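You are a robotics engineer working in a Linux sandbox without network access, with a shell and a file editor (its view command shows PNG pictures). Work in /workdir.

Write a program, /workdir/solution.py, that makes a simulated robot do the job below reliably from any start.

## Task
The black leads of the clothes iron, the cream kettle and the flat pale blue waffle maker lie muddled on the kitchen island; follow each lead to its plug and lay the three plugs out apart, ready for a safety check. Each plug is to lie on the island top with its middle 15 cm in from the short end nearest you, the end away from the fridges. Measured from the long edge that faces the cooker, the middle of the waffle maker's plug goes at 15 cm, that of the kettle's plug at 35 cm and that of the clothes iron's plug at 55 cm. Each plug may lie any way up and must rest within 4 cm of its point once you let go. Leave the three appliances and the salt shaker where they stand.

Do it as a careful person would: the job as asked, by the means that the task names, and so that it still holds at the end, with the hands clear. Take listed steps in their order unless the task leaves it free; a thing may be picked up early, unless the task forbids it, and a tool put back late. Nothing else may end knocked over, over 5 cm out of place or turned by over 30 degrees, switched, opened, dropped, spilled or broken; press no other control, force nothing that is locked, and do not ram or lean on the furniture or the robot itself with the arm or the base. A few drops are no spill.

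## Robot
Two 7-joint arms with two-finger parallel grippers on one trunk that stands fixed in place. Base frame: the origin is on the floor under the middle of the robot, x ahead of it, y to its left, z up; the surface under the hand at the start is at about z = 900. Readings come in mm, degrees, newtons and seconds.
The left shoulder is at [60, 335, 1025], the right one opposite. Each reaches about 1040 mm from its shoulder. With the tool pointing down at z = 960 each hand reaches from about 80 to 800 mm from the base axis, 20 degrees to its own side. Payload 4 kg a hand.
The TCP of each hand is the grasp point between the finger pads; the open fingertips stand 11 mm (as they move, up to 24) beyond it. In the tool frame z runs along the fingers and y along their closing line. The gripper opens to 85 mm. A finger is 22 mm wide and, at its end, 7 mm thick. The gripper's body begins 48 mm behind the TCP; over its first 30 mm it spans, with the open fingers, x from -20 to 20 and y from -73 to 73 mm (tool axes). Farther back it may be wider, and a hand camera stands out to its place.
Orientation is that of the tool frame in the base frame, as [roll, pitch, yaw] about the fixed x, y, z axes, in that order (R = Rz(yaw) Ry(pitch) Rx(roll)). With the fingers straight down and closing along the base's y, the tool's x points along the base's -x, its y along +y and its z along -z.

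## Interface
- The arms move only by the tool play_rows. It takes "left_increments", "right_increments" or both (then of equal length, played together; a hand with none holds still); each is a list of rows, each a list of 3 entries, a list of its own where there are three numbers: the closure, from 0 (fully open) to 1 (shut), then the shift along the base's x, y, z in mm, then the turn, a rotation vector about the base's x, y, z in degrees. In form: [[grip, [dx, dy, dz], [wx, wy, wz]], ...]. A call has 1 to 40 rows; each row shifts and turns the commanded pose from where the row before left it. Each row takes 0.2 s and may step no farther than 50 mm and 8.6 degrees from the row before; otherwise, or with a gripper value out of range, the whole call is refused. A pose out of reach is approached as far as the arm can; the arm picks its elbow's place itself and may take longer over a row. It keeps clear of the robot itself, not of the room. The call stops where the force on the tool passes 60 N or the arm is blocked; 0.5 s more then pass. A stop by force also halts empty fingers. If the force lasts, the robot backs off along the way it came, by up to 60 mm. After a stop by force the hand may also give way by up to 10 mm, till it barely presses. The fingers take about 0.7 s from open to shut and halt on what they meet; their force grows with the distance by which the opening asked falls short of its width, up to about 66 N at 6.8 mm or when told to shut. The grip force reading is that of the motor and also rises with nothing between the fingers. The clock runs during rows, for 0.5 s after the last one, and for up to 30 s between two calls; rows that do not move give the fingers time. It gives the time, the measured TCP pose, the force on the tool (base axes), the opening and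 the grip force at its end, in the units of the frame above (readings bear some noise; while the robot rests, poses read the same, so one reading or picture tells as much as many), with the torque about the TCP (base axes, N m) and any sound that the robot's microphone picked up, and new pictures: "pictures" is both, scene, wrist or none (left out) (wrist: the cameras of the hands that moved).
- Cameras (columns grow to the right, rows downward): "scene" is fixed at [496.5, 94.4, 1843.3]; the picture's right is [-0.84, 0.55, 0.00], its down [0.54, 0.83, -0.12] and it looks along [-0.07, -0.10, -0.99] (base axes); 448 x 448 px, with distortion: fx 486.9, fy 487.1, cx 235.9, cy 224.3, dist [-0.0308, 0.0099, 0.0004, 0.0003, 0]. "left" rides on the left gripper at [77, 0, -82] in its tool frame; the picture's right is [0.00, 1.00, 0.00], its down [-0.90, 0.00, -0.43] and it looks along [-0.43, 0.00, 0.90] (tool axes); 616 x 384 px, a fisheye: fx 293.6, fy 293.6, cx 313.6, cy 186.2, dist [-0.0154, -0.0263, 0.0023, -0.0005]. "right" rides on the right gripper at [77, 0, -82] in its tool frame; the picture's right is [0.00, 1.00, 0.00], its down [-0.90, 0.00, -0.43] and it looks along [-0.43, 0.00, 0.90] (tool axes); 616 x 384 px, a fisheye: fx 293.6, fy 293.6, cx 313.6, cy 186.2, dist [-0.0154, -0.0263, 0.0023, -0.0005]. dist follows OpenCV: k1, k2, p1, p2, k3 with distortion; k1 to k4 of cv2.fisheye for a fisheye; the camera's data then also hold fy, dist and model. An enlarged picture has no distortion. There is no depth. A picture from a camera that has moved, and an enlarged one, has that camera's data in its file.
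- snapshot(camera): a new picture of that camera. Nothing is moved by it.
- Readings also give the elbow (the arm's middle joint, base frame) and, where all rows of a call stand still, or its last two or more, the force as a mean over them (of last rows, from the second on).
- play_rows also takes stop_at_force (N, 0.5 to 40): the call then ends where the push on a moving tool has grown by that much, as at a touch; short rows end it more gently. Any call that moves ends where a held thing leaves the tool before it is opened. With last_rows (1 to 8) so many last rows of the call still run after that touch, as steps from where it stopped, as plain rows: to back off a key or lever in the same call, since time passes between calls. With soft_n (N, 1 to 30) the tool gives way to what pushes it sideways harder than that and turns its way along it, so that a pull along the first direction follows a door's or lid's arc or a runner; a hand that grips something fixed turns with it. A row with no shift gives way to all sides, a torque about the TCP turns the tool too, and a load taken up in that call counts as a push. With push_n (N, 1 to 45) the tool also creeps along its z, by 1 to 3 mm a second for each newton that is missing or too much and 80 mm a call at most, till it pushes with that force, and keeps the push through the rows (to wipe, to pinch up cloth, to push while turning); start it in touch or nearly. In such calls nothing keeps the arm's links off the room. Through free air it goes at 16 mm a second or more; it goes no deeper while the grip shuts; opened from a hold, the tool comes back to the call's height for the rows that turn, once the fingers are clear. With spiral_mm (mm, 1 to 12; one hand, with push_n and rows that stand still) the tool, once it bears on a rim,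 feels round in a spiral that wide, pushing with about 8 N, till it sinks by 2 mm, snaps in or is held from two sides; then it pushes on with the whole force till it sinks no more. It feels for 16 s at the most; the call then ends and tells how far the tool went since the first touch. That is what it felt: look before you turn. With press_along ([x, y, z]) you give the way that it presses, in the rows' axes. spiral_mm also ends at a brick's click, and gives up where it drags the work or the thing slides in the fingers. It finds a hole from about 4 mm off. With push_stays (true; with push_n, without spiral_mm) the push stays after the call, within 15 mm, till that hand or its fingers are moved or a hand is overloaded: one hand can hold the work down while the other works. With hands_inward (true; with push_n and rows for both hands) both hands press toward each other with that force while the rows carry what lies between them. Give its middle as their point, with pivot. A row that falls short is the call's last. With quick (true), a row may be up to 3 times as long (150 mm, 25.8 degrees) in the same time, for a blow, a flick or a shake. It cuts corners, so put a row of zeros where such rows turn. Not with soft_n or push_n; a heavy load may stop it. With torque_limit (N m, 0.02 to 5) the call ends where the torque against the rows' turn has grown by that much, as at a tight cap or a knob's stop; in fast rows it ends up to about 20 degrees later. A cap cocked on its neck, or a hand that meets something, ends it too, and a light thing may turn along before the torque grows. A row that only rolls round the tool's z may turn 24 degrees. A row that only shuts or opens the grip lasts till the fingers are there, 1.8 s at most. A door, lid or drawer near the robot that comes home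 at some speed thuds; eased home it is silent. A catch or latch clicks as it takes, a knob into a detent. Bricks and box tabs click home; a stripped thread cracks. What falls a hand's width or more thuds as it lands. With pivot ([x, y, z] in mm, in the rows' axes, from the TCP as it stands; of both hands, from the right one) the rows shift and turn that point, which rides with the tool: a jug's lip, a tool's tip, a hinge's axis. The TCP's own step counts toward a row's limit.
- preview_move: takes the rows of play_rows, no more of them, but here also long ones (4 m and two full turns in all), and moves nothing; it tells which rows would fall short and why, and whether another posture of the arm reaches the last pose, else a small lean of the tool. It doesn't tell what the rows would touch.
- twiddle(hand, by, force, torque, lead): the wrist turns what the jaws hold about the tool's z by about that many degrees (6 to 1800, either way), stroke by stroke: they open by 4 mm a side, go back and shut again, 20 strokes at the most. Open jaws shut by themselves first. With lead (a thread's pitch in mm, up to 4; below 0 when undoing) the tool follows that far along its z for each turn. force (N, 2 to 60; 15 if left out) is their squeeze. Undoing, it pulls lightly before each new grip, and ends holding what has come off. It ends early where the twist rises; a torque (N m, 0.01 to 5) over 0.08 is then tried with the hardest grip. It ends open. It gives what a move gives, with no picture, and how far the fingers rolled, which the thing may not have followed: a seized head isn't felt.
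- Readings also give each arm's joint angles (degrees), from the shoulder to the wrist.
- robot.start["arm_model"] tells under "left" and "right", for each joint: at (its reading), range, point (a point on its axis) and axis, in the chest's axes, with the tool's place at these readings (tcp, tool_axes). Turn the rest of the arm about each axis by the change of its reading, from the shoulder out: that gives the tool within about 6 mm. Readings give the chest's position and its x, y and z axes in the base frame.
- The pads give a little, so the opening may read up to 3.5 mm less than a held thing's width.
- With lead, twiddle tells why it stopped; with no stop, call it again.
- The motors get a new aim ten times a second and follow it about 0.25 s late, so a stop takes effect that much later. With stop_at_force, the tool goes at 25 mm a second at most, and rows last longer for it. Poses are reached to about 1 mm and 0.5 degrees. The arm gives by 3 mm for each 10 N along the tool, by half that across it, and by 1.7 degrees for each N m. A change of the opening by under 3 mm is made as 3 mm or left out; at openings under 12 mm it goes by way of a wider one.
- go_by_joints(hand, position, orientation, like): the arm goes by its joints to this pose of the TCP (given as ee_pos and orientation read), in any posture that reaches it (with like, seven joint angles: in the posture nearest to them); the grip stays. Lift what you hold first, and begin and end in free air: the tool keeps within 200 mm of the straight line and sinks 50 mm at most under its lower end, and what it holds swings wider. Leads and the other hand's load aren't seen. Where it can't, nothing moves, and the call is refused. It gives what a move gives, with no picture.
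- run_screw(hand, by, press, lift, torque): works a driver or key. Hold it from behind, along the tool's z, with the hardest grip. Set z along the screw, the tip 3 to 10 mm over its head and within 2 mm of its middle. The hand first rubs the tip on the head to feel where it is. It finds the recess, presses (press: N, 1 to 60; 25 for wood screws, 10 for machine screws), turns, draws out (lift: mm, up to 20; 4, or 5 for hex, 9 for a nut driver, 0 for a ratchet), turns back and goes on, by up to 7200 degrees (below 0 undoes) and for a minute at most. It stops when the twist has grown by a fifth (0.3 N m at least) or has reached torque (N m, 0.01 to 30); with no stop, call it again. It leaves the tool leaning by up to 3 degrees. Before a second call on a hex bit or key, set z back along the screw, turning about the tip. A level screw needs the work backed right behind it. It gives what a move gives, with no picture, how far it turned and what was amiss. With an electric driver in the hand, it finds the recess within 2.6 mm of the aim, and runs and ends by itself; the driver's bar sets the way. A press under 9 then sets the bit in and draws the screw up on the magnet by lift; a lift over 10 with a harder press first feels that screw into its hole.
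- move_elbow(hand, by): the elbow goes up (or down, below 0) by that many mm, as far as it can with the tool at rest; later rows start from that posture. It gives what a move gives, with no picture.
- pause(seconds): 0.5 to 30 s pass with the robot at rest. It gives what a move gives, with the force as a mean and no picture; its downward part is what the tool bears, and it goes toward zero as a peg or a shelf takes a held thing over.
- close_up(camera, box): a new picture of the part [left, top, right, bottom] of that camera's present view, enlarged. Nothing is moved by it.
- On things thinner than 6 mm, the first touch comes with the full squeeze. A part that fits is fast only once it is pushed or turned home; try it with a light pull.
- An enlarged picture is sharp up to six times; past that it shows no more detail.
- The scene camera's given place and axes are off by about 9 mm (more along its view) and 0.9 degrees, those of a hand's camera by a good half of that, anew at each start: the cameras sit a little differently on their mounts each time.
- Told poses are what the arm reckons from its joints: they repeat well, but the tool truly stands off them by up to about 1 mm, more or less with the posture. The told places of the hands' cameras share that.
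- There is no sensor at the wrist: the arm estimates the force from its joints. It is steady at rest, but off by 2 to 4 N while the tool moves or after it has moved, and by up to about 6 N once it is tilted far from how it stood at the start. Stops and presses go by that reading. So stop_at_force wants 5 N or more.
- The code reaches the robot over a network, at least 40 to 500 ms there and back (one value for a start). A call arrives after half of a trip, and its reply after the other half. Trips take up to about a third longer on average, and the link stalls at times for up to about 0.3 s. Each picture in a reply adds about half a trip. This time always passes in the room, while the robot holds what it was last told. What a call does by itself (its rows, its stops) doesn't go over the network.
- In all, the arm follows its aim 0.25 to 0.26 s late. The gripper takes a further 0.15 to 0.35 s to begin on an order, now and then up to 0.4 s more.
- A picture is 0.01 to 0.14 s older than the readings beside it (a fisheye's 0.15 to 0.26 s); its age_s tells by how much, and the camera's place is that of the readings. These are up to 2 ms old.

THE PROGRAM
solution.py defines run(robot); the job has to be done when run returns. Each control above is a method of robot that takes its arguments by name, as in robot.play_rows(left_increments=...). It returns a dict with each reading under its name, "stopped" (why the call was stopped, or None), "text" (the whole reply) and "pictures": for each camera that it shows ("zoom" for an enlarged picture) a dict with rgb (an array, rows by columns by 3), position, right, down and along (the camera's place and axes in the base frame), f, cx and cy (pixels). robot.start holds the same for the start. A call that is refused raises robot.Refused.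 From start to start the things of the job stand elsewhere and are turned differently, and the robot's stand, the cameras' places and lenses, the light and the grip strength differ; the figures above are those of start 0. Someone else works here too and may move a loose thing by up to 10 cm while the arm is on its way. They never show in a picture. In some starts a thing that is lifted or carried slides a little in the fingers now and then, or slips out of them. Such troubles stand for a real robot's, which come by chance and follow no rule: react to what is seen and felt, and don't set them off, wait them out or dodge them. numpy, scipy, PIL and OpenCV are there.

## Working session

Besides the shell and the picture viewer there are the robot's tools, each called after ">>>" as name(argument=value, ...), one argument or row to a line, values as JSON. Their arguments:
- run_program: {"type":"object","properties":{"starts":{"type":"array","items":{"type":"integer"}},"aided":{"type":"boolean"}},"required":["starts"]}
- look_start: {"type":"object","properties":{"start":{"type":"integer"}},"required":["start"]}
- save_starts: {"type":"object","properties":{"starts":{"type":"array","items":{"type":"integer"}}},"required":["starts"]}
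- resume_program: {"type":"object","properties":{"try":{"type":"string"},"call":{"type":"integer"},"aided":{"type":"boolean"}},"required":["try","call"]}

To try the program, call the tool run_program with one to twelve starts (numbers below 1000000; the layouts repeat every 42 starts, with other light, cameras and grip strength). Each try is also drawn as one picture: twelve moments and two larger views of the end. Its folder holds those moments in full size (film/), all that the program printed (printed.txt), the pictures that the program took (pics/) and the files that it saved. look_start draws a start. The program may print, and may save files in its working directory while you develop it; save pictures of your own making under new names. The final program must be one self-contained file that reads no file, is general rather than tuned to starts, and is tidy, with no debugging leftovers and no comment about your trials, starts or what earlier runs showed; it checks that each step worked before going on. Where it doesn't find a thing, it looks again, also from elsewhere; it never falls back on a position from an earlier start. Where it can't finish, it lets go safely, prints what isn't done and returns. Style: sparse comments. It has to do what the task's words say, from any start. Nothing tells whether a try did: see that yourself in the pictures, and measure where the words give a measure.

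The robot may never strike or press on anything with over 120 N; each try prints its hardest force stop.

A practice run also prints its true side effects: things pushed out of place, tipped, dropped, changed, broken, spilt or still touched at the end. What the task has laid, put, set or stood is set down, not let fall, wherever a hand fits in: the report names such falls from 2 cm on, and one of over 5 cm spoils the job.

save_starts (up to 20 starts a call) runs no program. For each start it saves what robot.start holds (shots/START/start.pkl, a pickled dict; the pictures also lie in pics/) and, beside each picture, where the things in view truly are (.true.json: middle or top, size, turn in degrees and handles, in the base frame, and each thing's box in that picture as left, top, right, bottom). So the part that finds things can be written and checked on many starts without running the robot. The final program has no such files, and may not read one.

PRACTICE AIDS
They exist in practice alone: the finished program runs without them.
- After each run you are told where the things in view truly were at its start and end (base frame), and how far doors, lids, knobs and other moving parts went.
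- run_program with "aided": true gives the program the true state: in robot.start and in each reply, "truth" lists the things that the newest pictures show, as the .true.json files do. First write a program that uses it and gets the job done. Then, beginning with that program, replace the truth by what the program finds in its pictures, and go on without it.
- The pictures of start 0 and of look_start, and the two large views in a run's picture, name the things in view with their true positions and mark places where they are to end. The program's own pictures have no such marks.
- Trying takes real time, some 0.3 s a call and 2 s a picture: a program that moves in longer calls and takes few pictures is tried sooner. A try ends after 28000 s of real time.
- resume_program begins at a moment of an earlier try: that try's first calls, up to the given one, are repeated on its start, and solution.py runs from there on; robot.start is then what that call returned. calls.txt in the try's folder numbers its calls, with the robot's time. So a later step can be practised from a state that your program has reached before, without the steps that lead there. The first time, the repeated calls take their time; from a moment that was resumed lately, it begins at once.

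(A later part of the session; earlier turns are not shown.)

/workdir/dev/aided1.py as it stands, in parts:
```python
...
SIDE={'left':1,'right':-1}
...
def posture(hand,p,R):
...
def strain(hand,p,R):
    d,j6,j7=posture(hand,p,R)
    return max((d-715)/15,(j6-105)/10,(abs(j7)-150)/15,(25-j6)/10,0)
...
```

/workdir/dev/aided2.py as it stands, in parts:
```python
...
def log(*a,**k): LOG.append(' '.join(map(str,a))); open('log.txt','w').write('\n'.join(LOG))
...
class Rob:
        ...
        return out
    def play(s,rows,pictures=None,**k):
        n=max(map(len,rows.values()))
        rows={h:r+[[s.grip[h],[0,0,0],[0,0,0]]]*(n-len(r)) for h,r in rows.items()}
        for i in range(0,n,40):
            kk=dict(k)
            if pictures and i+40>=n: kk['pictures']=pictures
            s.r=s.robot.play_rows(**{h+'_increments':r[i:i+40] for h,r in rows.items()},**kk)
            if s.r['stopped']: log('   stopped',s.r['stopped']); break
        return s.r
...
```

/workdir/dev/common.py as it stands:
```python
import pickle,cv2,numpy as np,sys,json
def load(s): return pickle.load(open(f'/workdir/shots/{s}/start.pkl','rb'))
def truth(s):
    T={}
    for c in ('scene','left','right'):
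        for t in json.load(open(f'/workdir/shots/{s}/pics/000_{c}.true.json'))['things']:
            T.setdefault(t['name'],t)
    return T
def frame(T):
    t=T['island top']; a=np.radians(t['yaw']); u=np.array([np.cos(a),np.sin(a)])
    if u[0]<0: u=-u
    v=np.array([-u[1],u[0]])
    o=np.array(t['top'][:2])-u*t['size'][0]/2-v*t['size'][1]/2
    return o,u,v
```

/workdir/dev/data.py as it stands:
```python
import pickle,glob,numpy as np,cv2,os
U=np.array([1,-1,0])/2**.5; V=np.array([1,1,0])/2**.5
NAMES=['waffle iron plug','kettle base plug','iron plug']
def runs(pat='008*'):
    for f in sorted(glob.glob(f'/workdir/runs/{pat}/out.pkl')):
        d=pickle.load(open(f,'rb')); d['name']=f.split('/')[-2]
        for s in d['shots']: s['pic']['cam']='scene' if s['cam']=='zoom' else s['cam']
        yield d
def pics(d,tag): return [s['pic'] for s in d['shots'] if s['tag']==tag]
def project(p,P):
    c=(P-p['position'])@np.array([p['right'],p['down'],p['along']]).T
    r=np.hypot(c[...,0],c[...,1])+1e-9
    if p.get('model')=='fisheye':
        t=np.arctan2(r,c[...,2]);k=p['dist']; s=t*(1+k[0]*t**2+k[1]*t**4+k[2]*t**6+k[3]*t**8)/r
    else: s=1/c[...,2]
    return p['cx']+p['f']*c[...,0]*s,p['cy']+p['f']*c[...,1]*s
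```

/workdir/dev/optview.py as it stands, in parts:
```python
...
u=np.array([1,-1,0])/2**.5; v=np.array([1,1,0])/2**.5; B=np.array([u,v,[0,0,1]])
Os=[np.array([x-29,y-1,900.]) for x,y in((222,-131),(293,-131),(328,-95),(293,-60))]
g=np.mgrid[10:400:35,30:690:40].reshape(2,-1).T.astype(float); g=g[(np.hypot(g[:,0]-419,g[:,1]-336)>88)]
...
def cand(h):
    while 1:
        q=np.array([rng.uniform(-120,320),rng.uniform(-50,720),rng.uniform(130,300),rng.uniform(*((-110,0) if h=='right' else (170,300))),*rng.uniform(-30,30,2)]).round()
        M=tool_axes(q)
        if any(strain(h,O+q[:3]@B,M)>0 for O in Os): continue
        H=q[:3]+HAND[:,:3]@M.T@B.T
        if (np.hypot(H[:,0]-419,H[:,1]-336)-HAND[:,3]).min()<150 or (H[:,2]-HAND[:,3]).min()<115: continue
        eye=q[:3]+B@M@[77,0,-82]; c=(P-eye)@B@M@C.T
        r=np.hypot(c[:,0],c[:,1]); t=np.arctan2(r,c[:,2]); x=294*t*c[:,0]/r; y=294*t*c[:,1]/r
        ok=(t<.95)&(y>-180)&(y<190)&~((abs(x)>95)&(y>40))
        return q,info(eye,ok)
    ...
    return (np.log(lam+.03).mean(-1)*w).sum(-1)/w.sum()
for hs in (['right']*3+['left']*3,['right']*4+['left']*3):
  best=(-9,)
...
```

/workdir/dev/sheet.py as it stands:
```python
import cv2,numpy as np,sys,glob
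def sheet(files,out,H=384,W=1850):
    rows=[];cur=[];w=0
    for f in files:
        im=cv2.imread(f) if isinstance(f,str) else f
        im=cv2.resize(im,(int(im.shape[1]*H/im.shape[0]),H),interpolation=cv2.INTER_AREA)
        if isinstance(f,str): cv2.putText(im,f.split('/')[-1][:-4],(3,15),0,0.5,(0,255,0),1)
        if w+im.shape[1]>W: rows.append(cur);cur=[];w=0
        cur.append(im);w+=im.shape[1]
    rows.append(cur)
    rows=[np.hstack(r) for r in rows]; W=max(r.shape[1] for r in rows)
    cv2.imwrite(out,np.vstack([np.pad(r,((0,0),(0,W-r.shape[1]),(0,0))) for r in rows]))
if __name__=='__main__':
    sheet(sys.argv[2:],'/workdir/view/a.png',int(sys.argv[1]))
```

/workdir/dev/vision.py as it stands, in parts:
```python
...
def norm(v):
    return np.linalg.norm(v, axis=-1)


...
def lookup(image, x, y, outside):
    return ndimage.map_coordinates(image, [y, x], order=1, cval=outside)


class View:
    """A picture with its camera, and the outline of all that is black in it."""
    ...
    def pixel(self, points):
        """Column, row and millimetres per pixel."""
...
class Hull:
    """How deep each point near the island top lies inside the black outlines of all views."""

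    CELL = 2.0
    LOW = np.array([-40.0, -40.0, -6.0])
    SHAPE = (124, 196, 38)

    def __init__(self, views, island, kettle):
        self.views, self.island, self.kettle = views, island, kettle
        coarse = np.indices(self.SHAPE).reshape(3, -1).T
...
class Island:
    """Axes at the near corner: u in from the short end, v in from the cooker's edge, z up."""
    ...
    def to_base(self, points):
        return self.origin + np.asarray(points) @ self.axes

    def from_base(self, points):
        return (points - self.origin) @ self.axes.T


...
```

View /workdir/view/a.png

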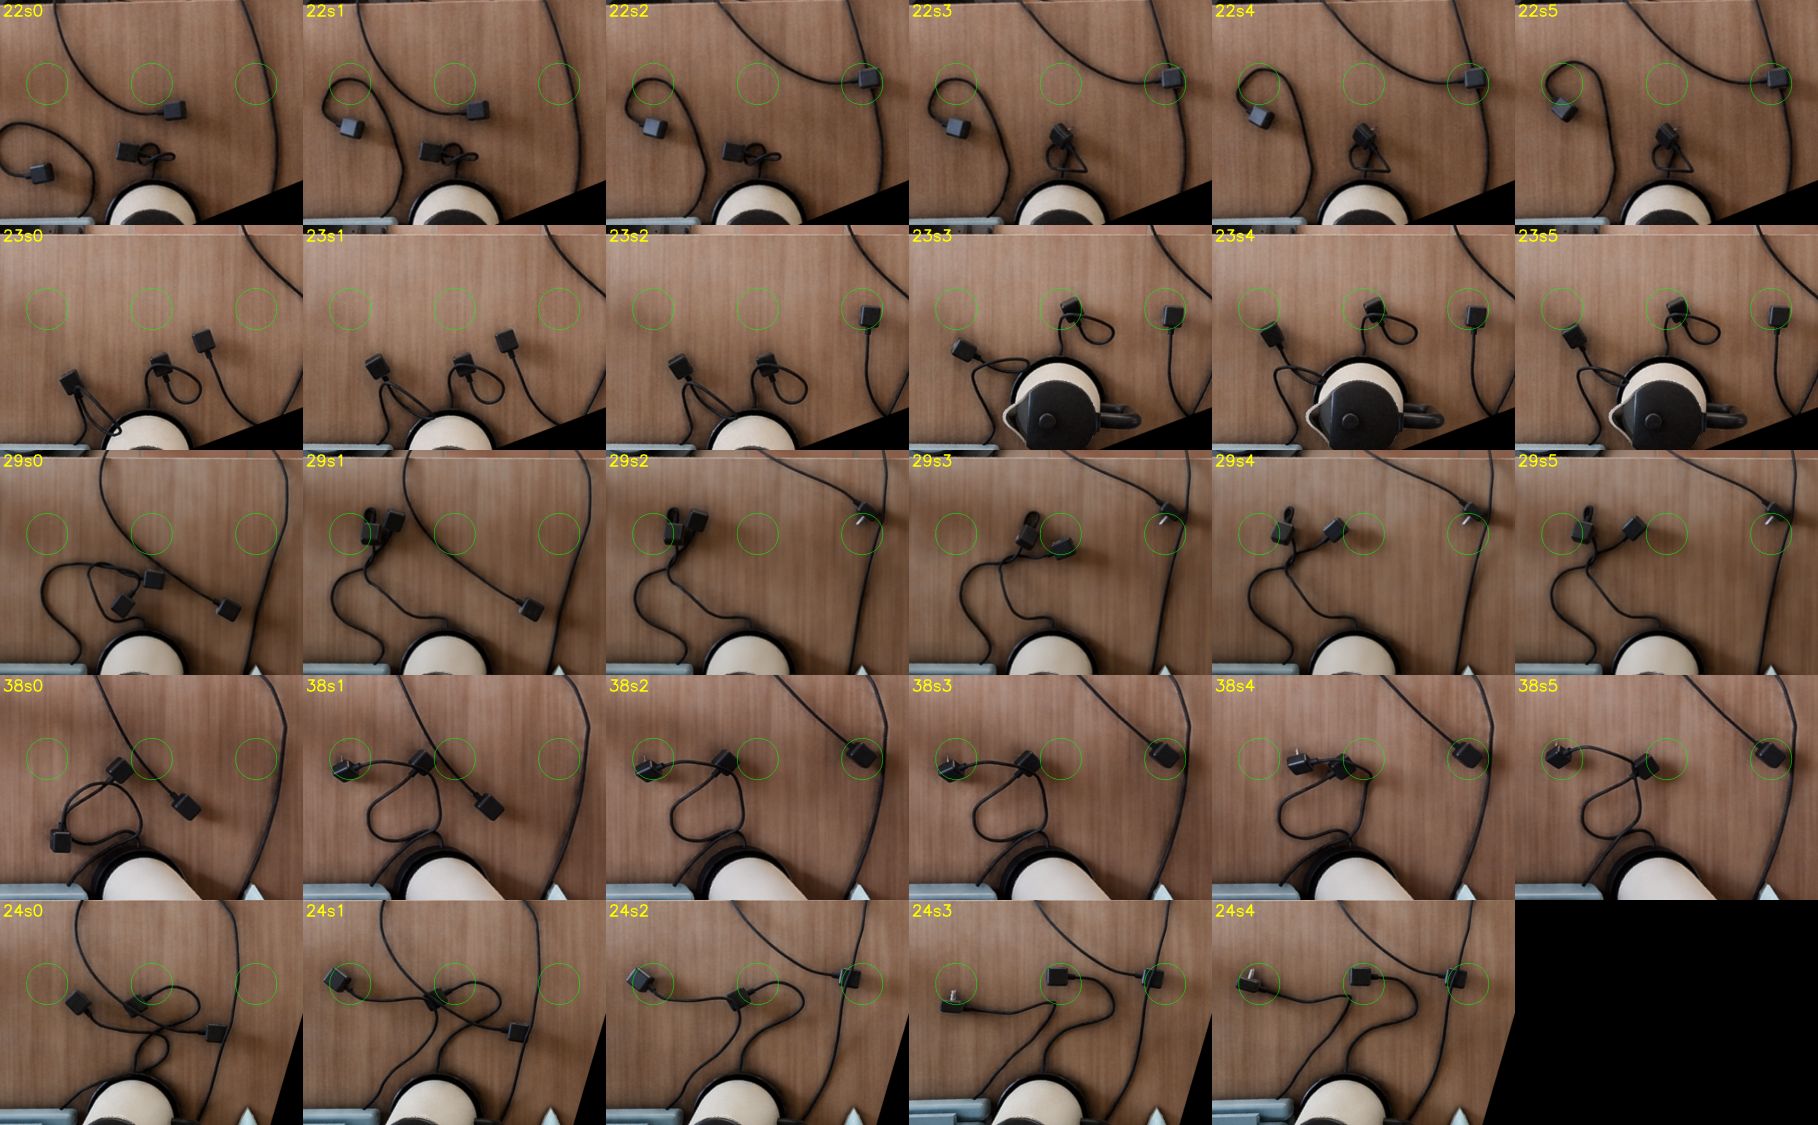

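```bash
cd /workdir/dev; cat > t5.py <<'E'
from common import *
from data import *
from sheet import sheet
from vision import *
out=[]
for s in map(int,sys.argv[1:]):
    st=load(s); T=truth(s)
    O=np.array(T['island top']['top'])-630*U-351*V
    a,b=np.mgrid[-200:760:2.5,-200:860:2.5]; P=O+a[...,None]*U+b[...,None]*V
    for c in('scene',):
        p=st['pictures'][c]; v=View(p,c,{c:np.zeros(6)})
        x,y,_=v.pixel(P)
        im=cv2.remap(p['rgb'][:,:,::-1],x.astype('f4'),y.astype('f4'),cv2.INTER_LINEAR)
        cv2.circle(im,(80,80),4,(0,255,0),1); cv2.putText(im,str(s),(5,30),0,1,(0,255,255),2)
        out.append(im)
sheet(out,'/workdir/view/a.png',278)
E
python t5.py 0 1 2 3 4 5 6 7 8 9 10 11 12 13 14 15 16 17 18 19 20 21 22 23
```

```text
(no output)
```

View /workdir/view/a.png

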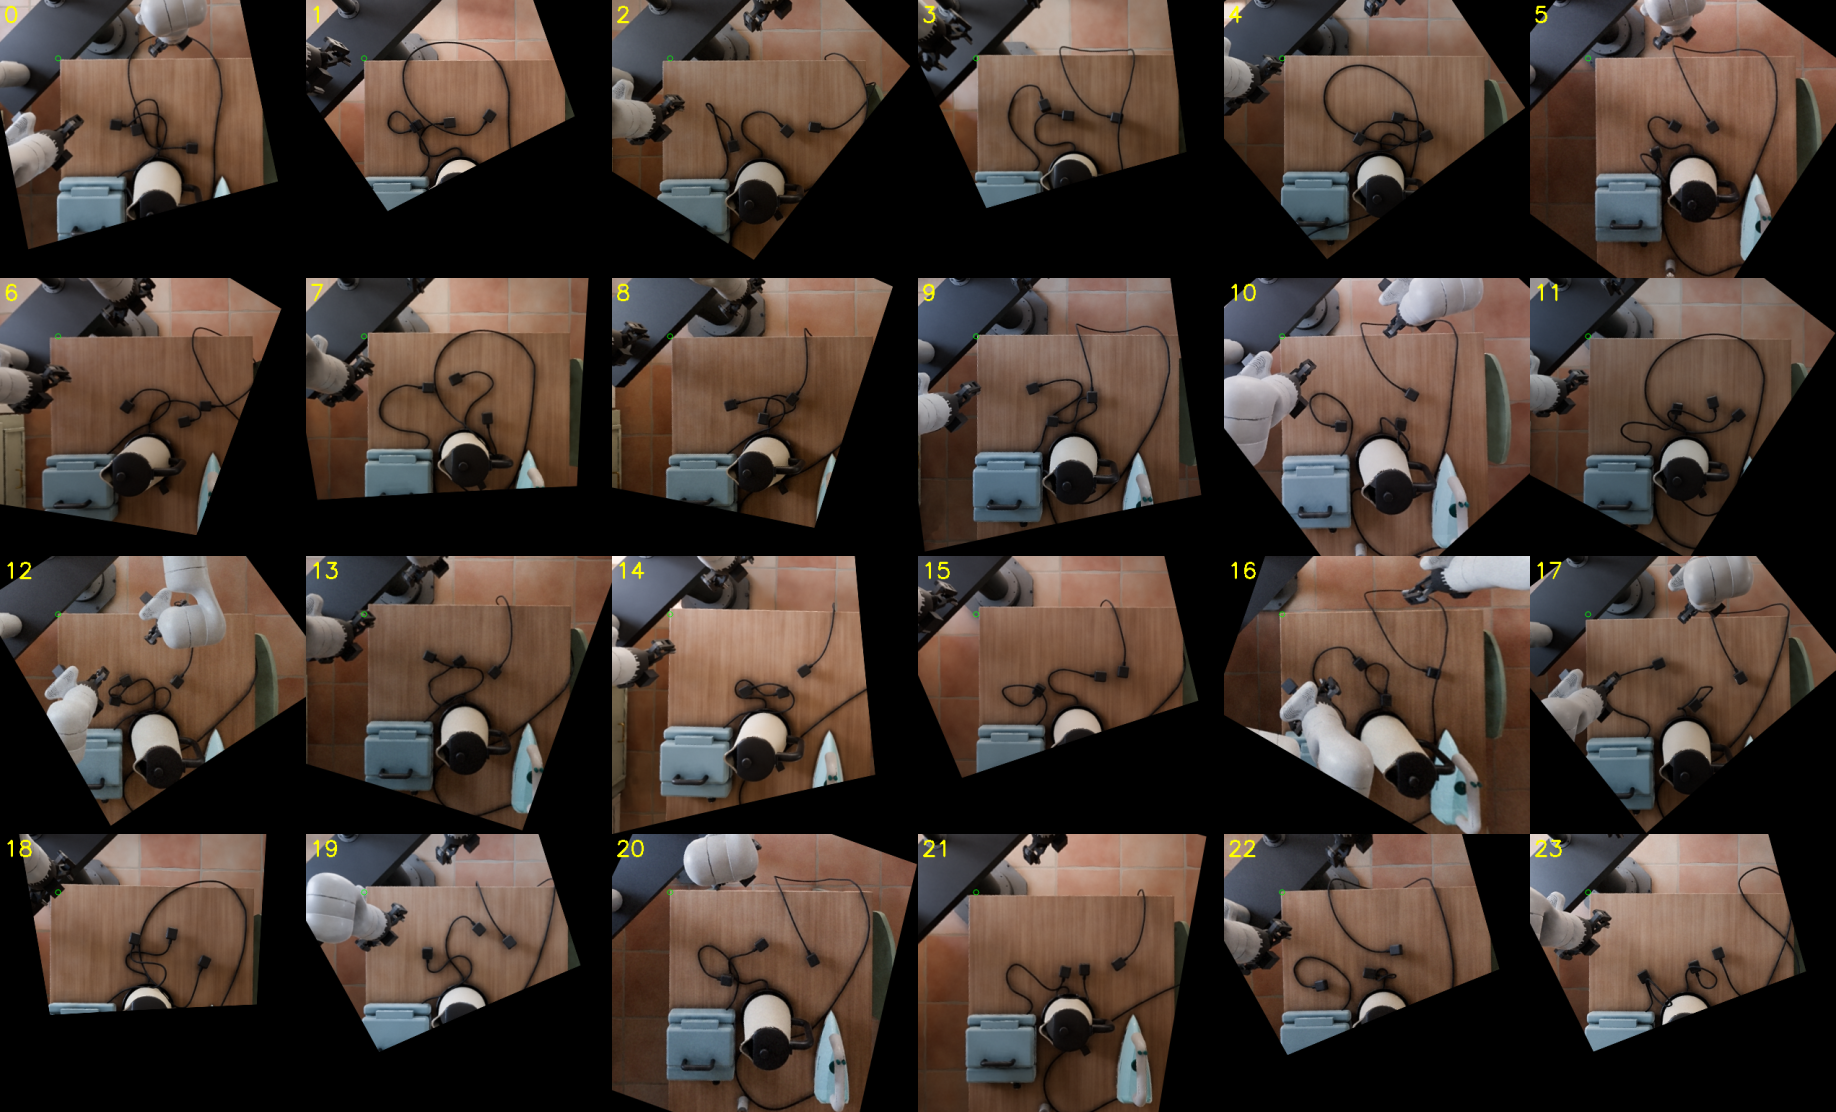

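```bash
cd /workdir/dev; python - <<'E'
import re
s=open('optview.py').read()
s=s.replace("if any(strain(h,O+q[:3]@B,M)>0 for O in Os): continue","if any(strain(h,O+q[:3]@B,M)>0 or posture(h,O+q[:3]@B,M)[0]<550 for O in Os): continue")
s=s.replace("Os=[np.array([x-29,y-1,900.]) for x,y in((222,-131),(293,-131),(328,-95),(293,-60))]","Os=[np.array([x,y,900.]) for x,y in((193,-132),(264,-132),(299,-96),(264,-61),(229,-96))]")
s=s.replace("2500","1500").replace("(['right']*3+['left']*3,['right']*4+['left']*3)","(['right']*4+['left']*3,['right']*4+['left']*4)")
open('optview.py','w').write(s)
E
time python optview.py
python - <<'E'
from data import *
from aided1 import *
for d in runs():
    if d['name'][9:] in('22','4'):
        for s in d['shots'][:26]:
            if s['cam'] in SIDE and s['tag'] in('s0','s1','park'):
                h=s['cam'];r=s['read']; print(d['name'][9:],s['tag'],h,np.round(r[h+'_joint angles']).astype(int),int(posture(h,np.array(r[h+'_ee_pos']),Rot.from_euler('xyz',r[h+'_orientation'],degrees=True).as_matrix())[0]))
E
```

```text
-0.12096532175096895
right [287.  95. 194. -38.  20.  11.] [246.  75. 297.] cover 0.80
right [279.  53. 272. -66.  28.   4.] [245.  52. 379.] cover 0.92
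right [-11. 137. 263. -54. -16. -28.] [-119.  140.  295.] cover 0.90
right [ 54. 254. 198. -27. -14. -22.] [-47. 224. 238.] cover 0.84
left [ 69. 534. 239. 288. -26. -19.] [-32. 574. 269.] cover 0.78
left [199. 450. 183. 216. -28. -18.] [168. 535. 249.] cover 0.73
left [ 15. 576. 262. 226. -22. -27.] [-34. 648. 333.] cover 0.93
-0.010096214652256527
right [-81. 120. 285. -12.  -5. -27.] [-170.   62.  322.] cover 0.85
right [279.  53. 272. -66.  28.   4.] [245.  52. 379.] cover 0.92
right [ 53. 280. 209.  -9.  -9. -28.] [-36. 221. 243.] cover 0.86
right [287.  95. 194. -38.  20.  11.] [246.  75. 297.] cover 0.80
left [-13. 597. 214. 208. -28. -15.] [-32. 683. 284.] cover 0.65
left [ 44. 558. 270. 231. -28. -17.] [ -3. 644. 325.] cover 0.91
left [199. 450. 183. 216. -28. -18.] [168. 535. 249.] cover 0.73
left [ 99. 391. 162. 297. -21.  -8.] [  2. 425. 209.] cover 0.73
22 park right [-80  -7 -41  96  -5  90 145] 493
22 park left [ -9  -5  20  96   2  89 -40] 499
22 s0 right [ 51  17 -31  79  37  94  81] 571
22 s0 right [ 27  33 -22  56  26  94  91] 652
22 s0 right [-21  25 -28  73 -10  94 137] 590
22 s0 right [-40  -6 -19 102 -25  86 145] 463
22 s0 left [  2  14  12  81 -32  64 -28] 564
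22 s0 left [ 19  30   6  70 -29  58 -40] 608
22 s0 left [ 21   6  17  91 -28  69 -97] 522
22 s1 right [ 47  18 -37  79  39  96  79] 571
22 s1 right [ 24  33 -28  56  29  94  89] 650
22 s1 right [-26  27 -38  73  -6  93 133] 590
22 s1 right [-51  -6 -27 102 -26  86 146] 464
22 s1 left [  9  14  21  82 -35  65 -26] 563
22 s1 left [ 25  30  16  69 -35  61 -37] 609
22 s1 left [ 30   6  27  92 -29  68 -95] 518
4 park right [  3  -8  29  98   4  89 131] 492
4 park left [-63  -4 -28  94  -2  89 -34] 501
4 s0 right [ 51  24 -32  70  41  97  83] 607
4 s0 right [ 30  42 -25  40  31 100  92] 692
4 s0 right [-20  32 -40  65  -2  94 126] 618
4 s0 right [-48  -2 -36  99 -24  81 136] 479
4 s0 left [-37  26 -44  72  -4  62 -45] 595
4 s0 left [ -8  39 -40  62   5  58 -57] 630
4 s0 left [ -25   14  -32   84  -17   68 -102] 545
4 s1 right [ 40  29 -55  69  51 103  77] 606
4 s1 right [ 24  46 -48  40  48 105  86] 692
4 s1 right [-30  43 -71  65  17  96 111] 619
4 s1 right [ -87   24 -105   98    4   74  103] 479
4 s1 left [-28  22 -28  72 -15  62 -37] 592
4 s1 left [ -2  36 -26  62  -8  59 -50] 632
4 s1 left [-11  12 -14  85 -23  69 -97] 543
real	0m14.878s
user	0m14.002s
sys	0m1.056s
```

```bash
cd /workdir/dev; cat > t6.py <<'E'
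from data import *
from sheet import sheet
from vision import *
import sys
out=[]
for d in runs():
    if d['name'][9:] not in sys.argv[1:]: continue
    O=d['O']; mounts={c:np.zeros(6) for c in('scene','left','right')}
    a,b=np.mgrid[-100:400:2,-100:760:2]; P=O+a[...,None]*U+b[...,None]*V
    for p in pics(d,'park')[:1]+pics(d,'s0')[:7]:
        v=View(p,p['cam'],mounts); x,y,_=v.pixel(P)
        out.append(cv2.remap(p['rgb'][:,:,::-1],x.astype('f4'),y.astype('f4'),cv2.INTER_LINEAR))
sheet(out,'/workdir/view/a.png',250)
E
python t6.py 23 32
```

```text
(no output)
```

View /workdir/view/a.png

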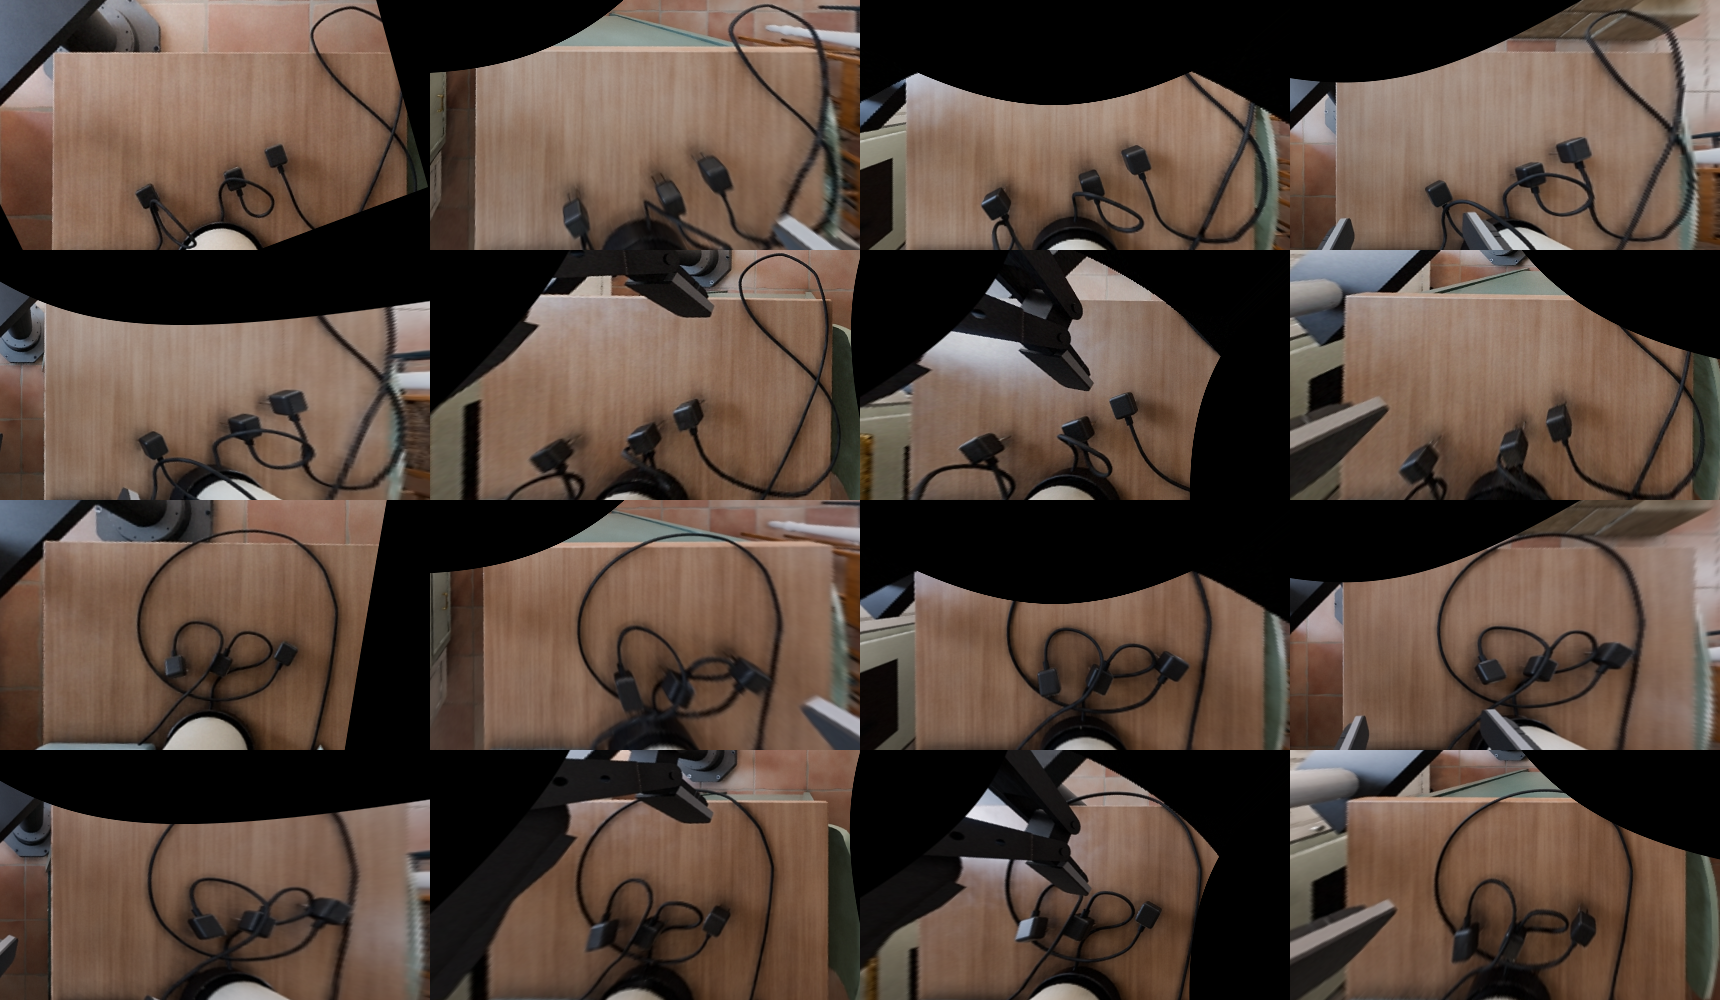

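```bash
cd /workdir/dev; cat > room.py <<'E'
from vision import *


def colours(view, points):
    """Colours at the points; NaN where they are out of the picture."""
    x, y, _ = view.pixel(points)
    return np.stack([lookup(view.rgb[..., k], x, y, np.nan) for k in range(3)], -1)


def find_island(views, guess, reach, swing):
    """The short end and the cooker's edge are the innermost long, straight lines on the top."""
    offsets = np.arange(-reach - 4, reach + 101, 2.0)

    def edge(frame, across, stretch):
        points = np.zeros((len(offsets), len(stretch), 3))
        points[..., across], points[..., 1 - across] = offsets[:, None], stretch
        contrast = []
        for view in views:
            colour = np.log(colours(view, frame.to_base(points)) + 20)
            contrast.append(np.tanh((norm(colour[2:] - colour[:-2]) / 0.16) ** 2))
        contrast = np.hstack(contrast)
        line = np.nansum(contrast, 1) / (np.isfinite(contrast).sum(1) + 10)
        score = [line[i] - 0.8 * line[i + 6:i + 48].max() for i in range(reach + 2)]
        best = np.argmax(score)
        near = slice(max(best - 3, 0), best + 4)
        weight = (line[near] - 0.7 * line[best]).clip(min=0) + 1e-9
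        return offsets[1:][near] @ weight / weight.sum(), score[best], line[best]

    found = []
    for heading in guess.heading + np.linspace(-swing, swing, 41 if swing > 5 else 13):
        frame = Island(guess.origin[:2], heading)
        u, end, a = edge(frame, 0, np.arange(60.0, 640, 8))
        v, side, b = edge(frame, 1, u + np.arange(10.0, 380, 6))
        found.append((end + side + a + b, min(end, side), Island(frame.to_base([u, v, 0])[:2], heading)))
    return max(found, key=lambda f: f[0])[1:]
E
cat > t7.py <<'E'
from common import *
from data import *
from room import *
import time
for s in range(42):
    st=load(s); T=truth(s)
    O=np.array(T['island top']['top'])-630*U-351*V if 'island top' in T else np.array([*T['kettle base']['centre'][:2],900])-419*U-336*V
    m={c:np.zeros(6) for c in('scene','left','right')}
    vs=[View(st['pictures'][c],c,m) for c in m]; t=time.time()
    q,I=find_island(vs[:1],Island((250,-100),-45),150,15)
    print(s,'%.2f'%q,I.from_base(O).round()[:2],round(I.heading,1),end=' | ' if s%3<2 else '\n')
print(time.time()-t)
E
python t7.py
```

```text
0 0.38 [-7. -7.] -44.2 | 1 0.53 [-8. -2.] -45.0 | 2 0.44 [-8. 25.] -45.0
3 0.68 [10. -7.] -45.0 | 4 0.66 [ 8. -8.] -45.0 | 5 0.61 [ -1. -24.] -44.2
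6 0.57 [-8. 28.] -44.2 | 7 0.51 [ 10. -14.] -45.0 | 8 0.63 [-2. -7.] -45.0
9 0.65 [ 4. -4.] -45.0 | 10 0.31 [-5.  8.] -43.5 | 11 0.57 [-4. -6.] -45.8
12 0.33 [7. 0.] -45.8 | 13 0.55 [ 35. -16.] -45.8 | 14 0.59 [23. -0.] -46.5
15 0.59 [ 29. -13.] -45.8 | 16 0.54 [5. 6.] -44.2 | 17 0.35 [-17.   8.] -44.2
18 0.63 [29. 22.] -46.5 | 19 0.29 [19. -6.] -45.0 | 20 0.64 [10. -0.] -45.8
21 0.62 [-8. 22.] -45.8 | 22 0.54 [2. 4.] -43.5 | 23 0.33 [-6. -6.] -45.0
24 0.63 [13. 25.] -45.0 | 25 0.71 [ 8. 12.] -45.0 | 26 0.15 [ 17. -85.] -44.2
27 0.54 [ 7. 12.] -44.2 | 28 0.50 [19. 34.] -45.0 | 29 0.58 [ 2. -2.] -45.8
30 0.35 [6. 7.] -45.8 | 31 0.44 [-10.  10.] -44.2 | 32 0.58 [19. 11.] -45.8
33 0.64 [-14.  17.] -45.0 | 34 0.56 [-2.  7.] -45.0 | 35 0.67 [9. 4.] -45.8
36 0.44 [-11.   4.] -44.2 | 37 0.34 [ -2. -11.] -45.0 | 38 0.65 [14. 16.] -45.0
39 0.30 [ 2. 12.] -45.8 | 40 0.45 [-11.  -7.] -46.5 | 41 0.40 [-4. 17.] -44.2
0.18253636360168457
```

```bash
cd /workdir/dev; cat > t8.py <<'E'
from data import *
from room import *
from sheet import sheet
out=[]
for d in runs():
    if d['name'][9:] not in('32','29'): continue
    T=d['truths']['s0']; print({k:(T[k].get('centre'),T[k].get('top'),T[k]['size']) for k in T if 'cord' not in k and 'plug' not in k})
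    m={c:np.zeros(6) for c in('scene','left','right')}
    K=np.array([*T['kettle base']['centre'][:2],925])
    for p in pics(d,'s0')[:7]+pics(d,'s0')[-1:]:
        v=View(p,p['cam'],m); x,y,s=v.pixel(K-60*U+[0,0,0]); r=130/s
        M=np.array([[r/120,0,x-r],[0,r/120,y-r]])
        out.append(cv2.warpAffine((255*(p['rgb'][:,:,::-1]/255.)**.7).astype('u1'),M,(240,240),flags=cv2.WARP_INVERSE_MAP|cv2.INTER_CUBIC))
sheet(out,'/workdir/view/a.png',230)
E
python t8.py
```

```text
Traceback (most recent call last):
  File "/workdir/dev/t8.py", line 7, in <module>
    T=d['truths']['s0']; print({k:(T[k].get('centre'),T[k].get('top'),T[k]['size']) for k in T if 'cord' not in k and 'plug' not in k})
                                                                      ~~~~^^^^^^^^
KeyError: 'size'
```

View /workdir/view/a.png

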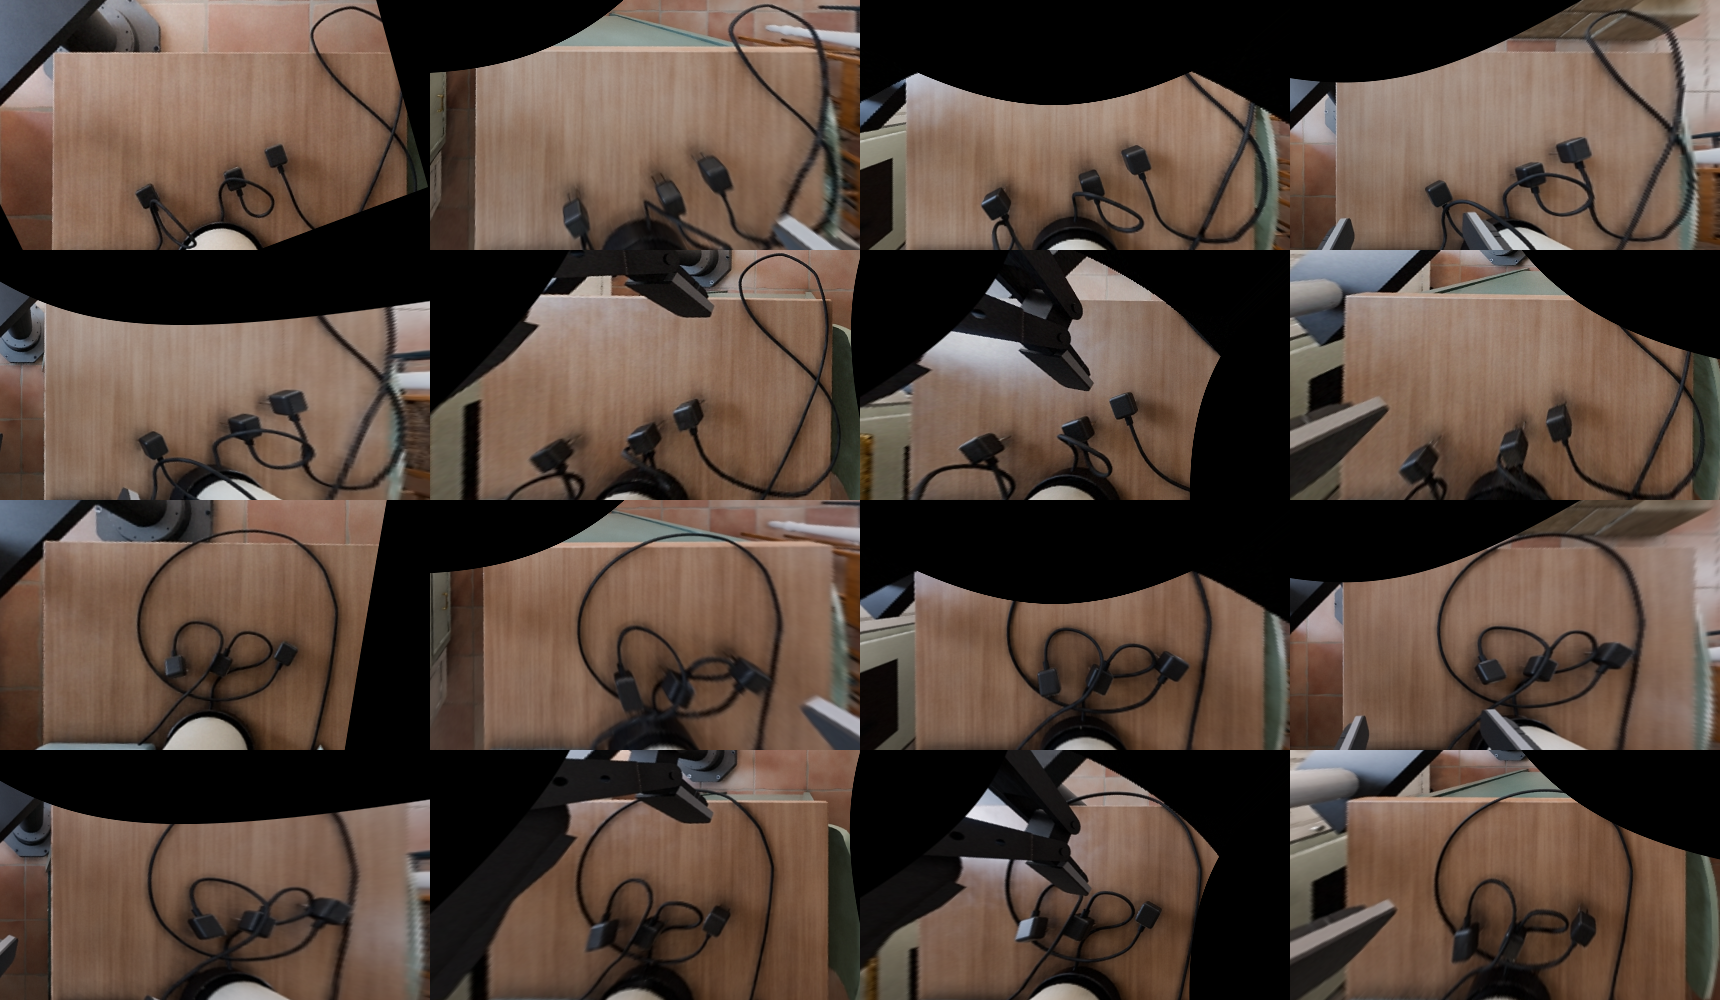

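```bash
cd /workdir/dev; sed -i "s/T\[k\]\['size'\]/T[k].get('size')/" t8.py; python t8.py
```

```text
{'island top': (None, [993.0, -293.0, 900.0], [1220.0, 660.0]), 'kettle lid': ([836.0, -153.0, 1115.0], None, None), 'waffle iron lid': ([734.0, -367.0, 955.0], None, None), 'kettle': ([857.0, -133.0, 1014.0], None, [219.0, 156.0, 196.0]), 'waffle iron': ([741.0, -373.0, 931.0], None, [220.0, 215.0, 62.0]), 'kettle base': ([834.0, -156.0, 911.0], None, [179.0, 179.0, 23.0]), 'kettle switch': ([942.0, -185.0, 938.0], None, None), 'waffle iron dial': ([864.0, -425.0, 931.0], None, None), 'right stool seat': ([931.0, 141.0, 747.0], None, None), 'iron heat dial': ([1085.0, -95.0, 979.0], None, None), 'iron': ([1075.0, -85.0, 976.0], None, [280.0, 115.0, 151.0])}
{'island top': (None, [958.0, -329.0, 900.0], [1220.0, 660.0]), 'kettle lid': ([801.0, -188.0, 1115.0], None, None), 'waffle iron lid': ([699.0, -402.0, 955.0], None, None), 'kettle': ([821.0, -169.0, 1014.0], None, [219.0, 156.0, 196.0]), 'kettle base': ([799.0, -191.0, 911.0], None, [179.0, 179.0, 23.0]), 'waffle iron': ([705.0, -408.0, 931.0], None, [220.0, 215.0, 62.0]), 'kettle switch': ([907.0, -220.0, 938.0], None, None), 'right stool seat': ([896.0, 106.0, 747.0], None, None), 'iron heat dial': ([1050.0, -131.0, 979.0], None, None), 'iron': ([1039.0, -120.0, 976.0], None, [280.0, 115.0, 151.0])}
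```

View /workdir/view/a.png

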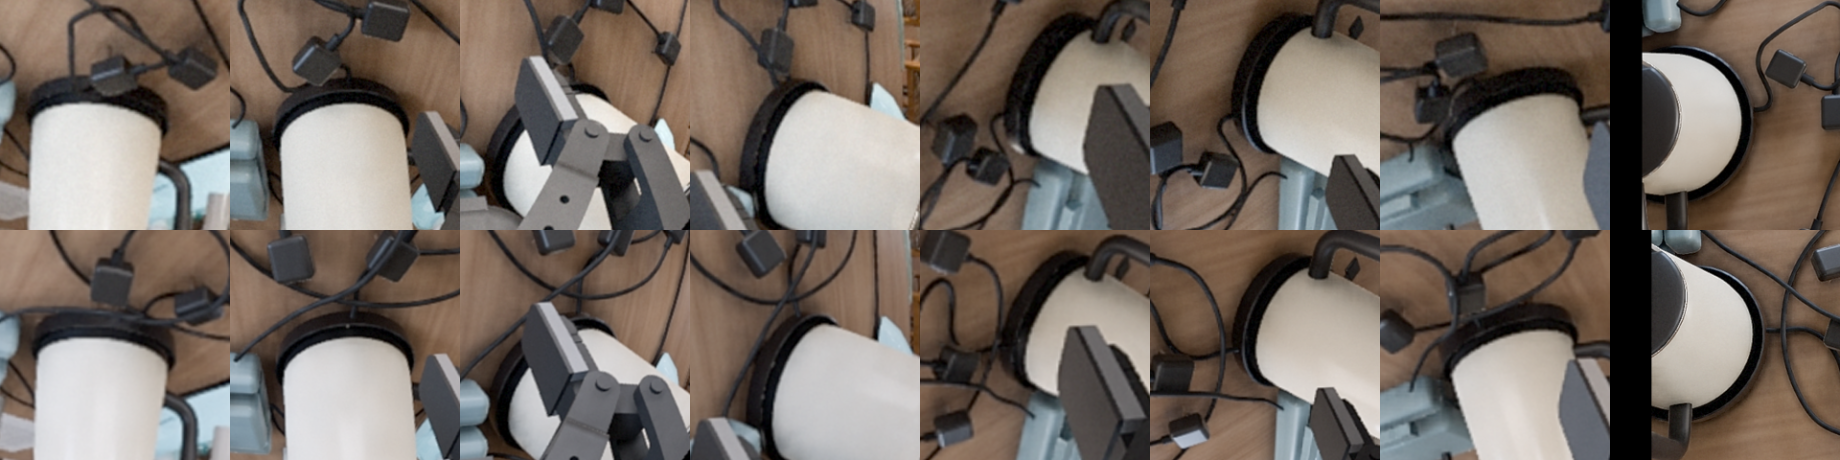

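```bash
cd /workdir/dev; cat > t9.py <<'E'
from data import *
from room import *
S={k:[] for k in('waffle top','waffle front','iron','cream','plug','wood')}
for d in runs():
    T=d['truths']['s0']; O=d['O']; I=Island(O[:2],-45)
    m={c:np.zeros(6) for c in('scene','left','right')}
    for p in pics(d,'s0')[:7]:
        v=View(p,p['cam'],m); rgb=cv2.GaussianBlur(v.rgb,(0,0),1); v.rgb=rgb
        wood=(rgb[...,0]-rgb[...,2]>0.25*rgb[...,0])&(rgb[...,0]>45); w=np.median(rgb[wood],0)
        g=np.random.rand(60,2)
        P={'waffle top':np.c_[410+g[:,0]*40,40+g[:,1]*150,np.full(60,80)],'waffle front':np.c_[np.full(60,400),40+g[:,1]*150,12+50*g[:,0]],'iron':np.c_[440+g[:,0]*20,595+g[:,1]*10,np.full(60,30)],
           'cream':np.c_[np.full(60,345),320+g[:,1]*30,50+50*g[:,0]],'plug':np.vstack([I.from_base(np.array(T[n]['centre']))+[0,0,8]+(np.random.rand(20,3)-.5)*14 for n in NAMES]),'wood':np.c_[30+g[:,0]*100,30+g[:,1]*150,np.zeros(60)]}
        for k in P:
            W=I.to_base(P[k]); x,y,_=v.pixel(W); ok=~((abs(x-p['cx'])>85)&(y-p['cy']>36))
            c=colours(v,W)[ok]; c=c[np.isfinite(c[:,0])]
            l=np.log((c+3)/(w+3)); S[k].append(np.c_[l[:,1],l[:,1]-l[:,0],l[:,2]-l[:,1]])
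for k in S:
    a=np.vstack(S[k]); print(k,len(a),*[np.percentile(a[:,i],[2,10,50,90,98]).round(2) for i in range(3)])
a=np.vstack(S['plug']); a=a[a[:,0]>-.7]; print('bright plug',len(a),*[np.percentile(a[:,i],[2,10,50,90,98]).round(2) for i in range(3)],np.percentile(a[:,1]-a[:,2],[2,10,50,90,98]))
for k in ('waffle top','waffle front'): a=np.vstack(S[k]); print(np.percentile(a[:,1]-a[:,2],[2,10,50,90,98]))
E
python t9.py
```

```text
waffle top 1025 [-0.21  0.13  0.37  0.51  0.57] [0.22 0.4  0.47 0.53 0.56] [0.2  0.28 0.33 0.36 0.37]
waffle front 2402 [-0.12  0.23  0.47  0.63  0.75] [0.34 0.38 0.45 0.51 0.57] [0.25 0.27 0.31 0.35 0.38]
iron 1920 [-0.86 -0.6  -0.26  0.59  0.84] [-0.17 -0.1  -0.02  0.39  0.47] [-0.3  -0.21 -0.04  0.24  0.3 ]
cream 2429 [0.47 0.59 0.75 0.88 0.94] [0.2  0.23 0.26 0.28 0.29] [0.13 0.16 0.2  0.23 0.25]
plug 3301 [-1.91 -1.61 -1.19 -0.65 -0.29] [0.03 0.17 0.25 0.35 0.41] [0.06 0.17 0.25 0.37 0.42]
wood 2522 [-1.54 -0.04  0.22  0.41  0.61] [-0.03  0.    0.06  0.16  0.26] [-0.04  0.    0.07  0.19  0.29]
bright plug 384 [-0.69 -0.66 -0.52 -0.16  0.39] [0.01 0.15 0.34 0.43 0.45] [0.04 0.15 0.34 0.42 0.44] [-0.06906313 -0.04184878  0.00230914  0.03154325  0.04613992]
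[0.01164892 0.09264121 0.14341056 0.18052639 0.21245425]
[0.06093072 0.09728797 0.13739079 0.18238922 0.21777876]
```

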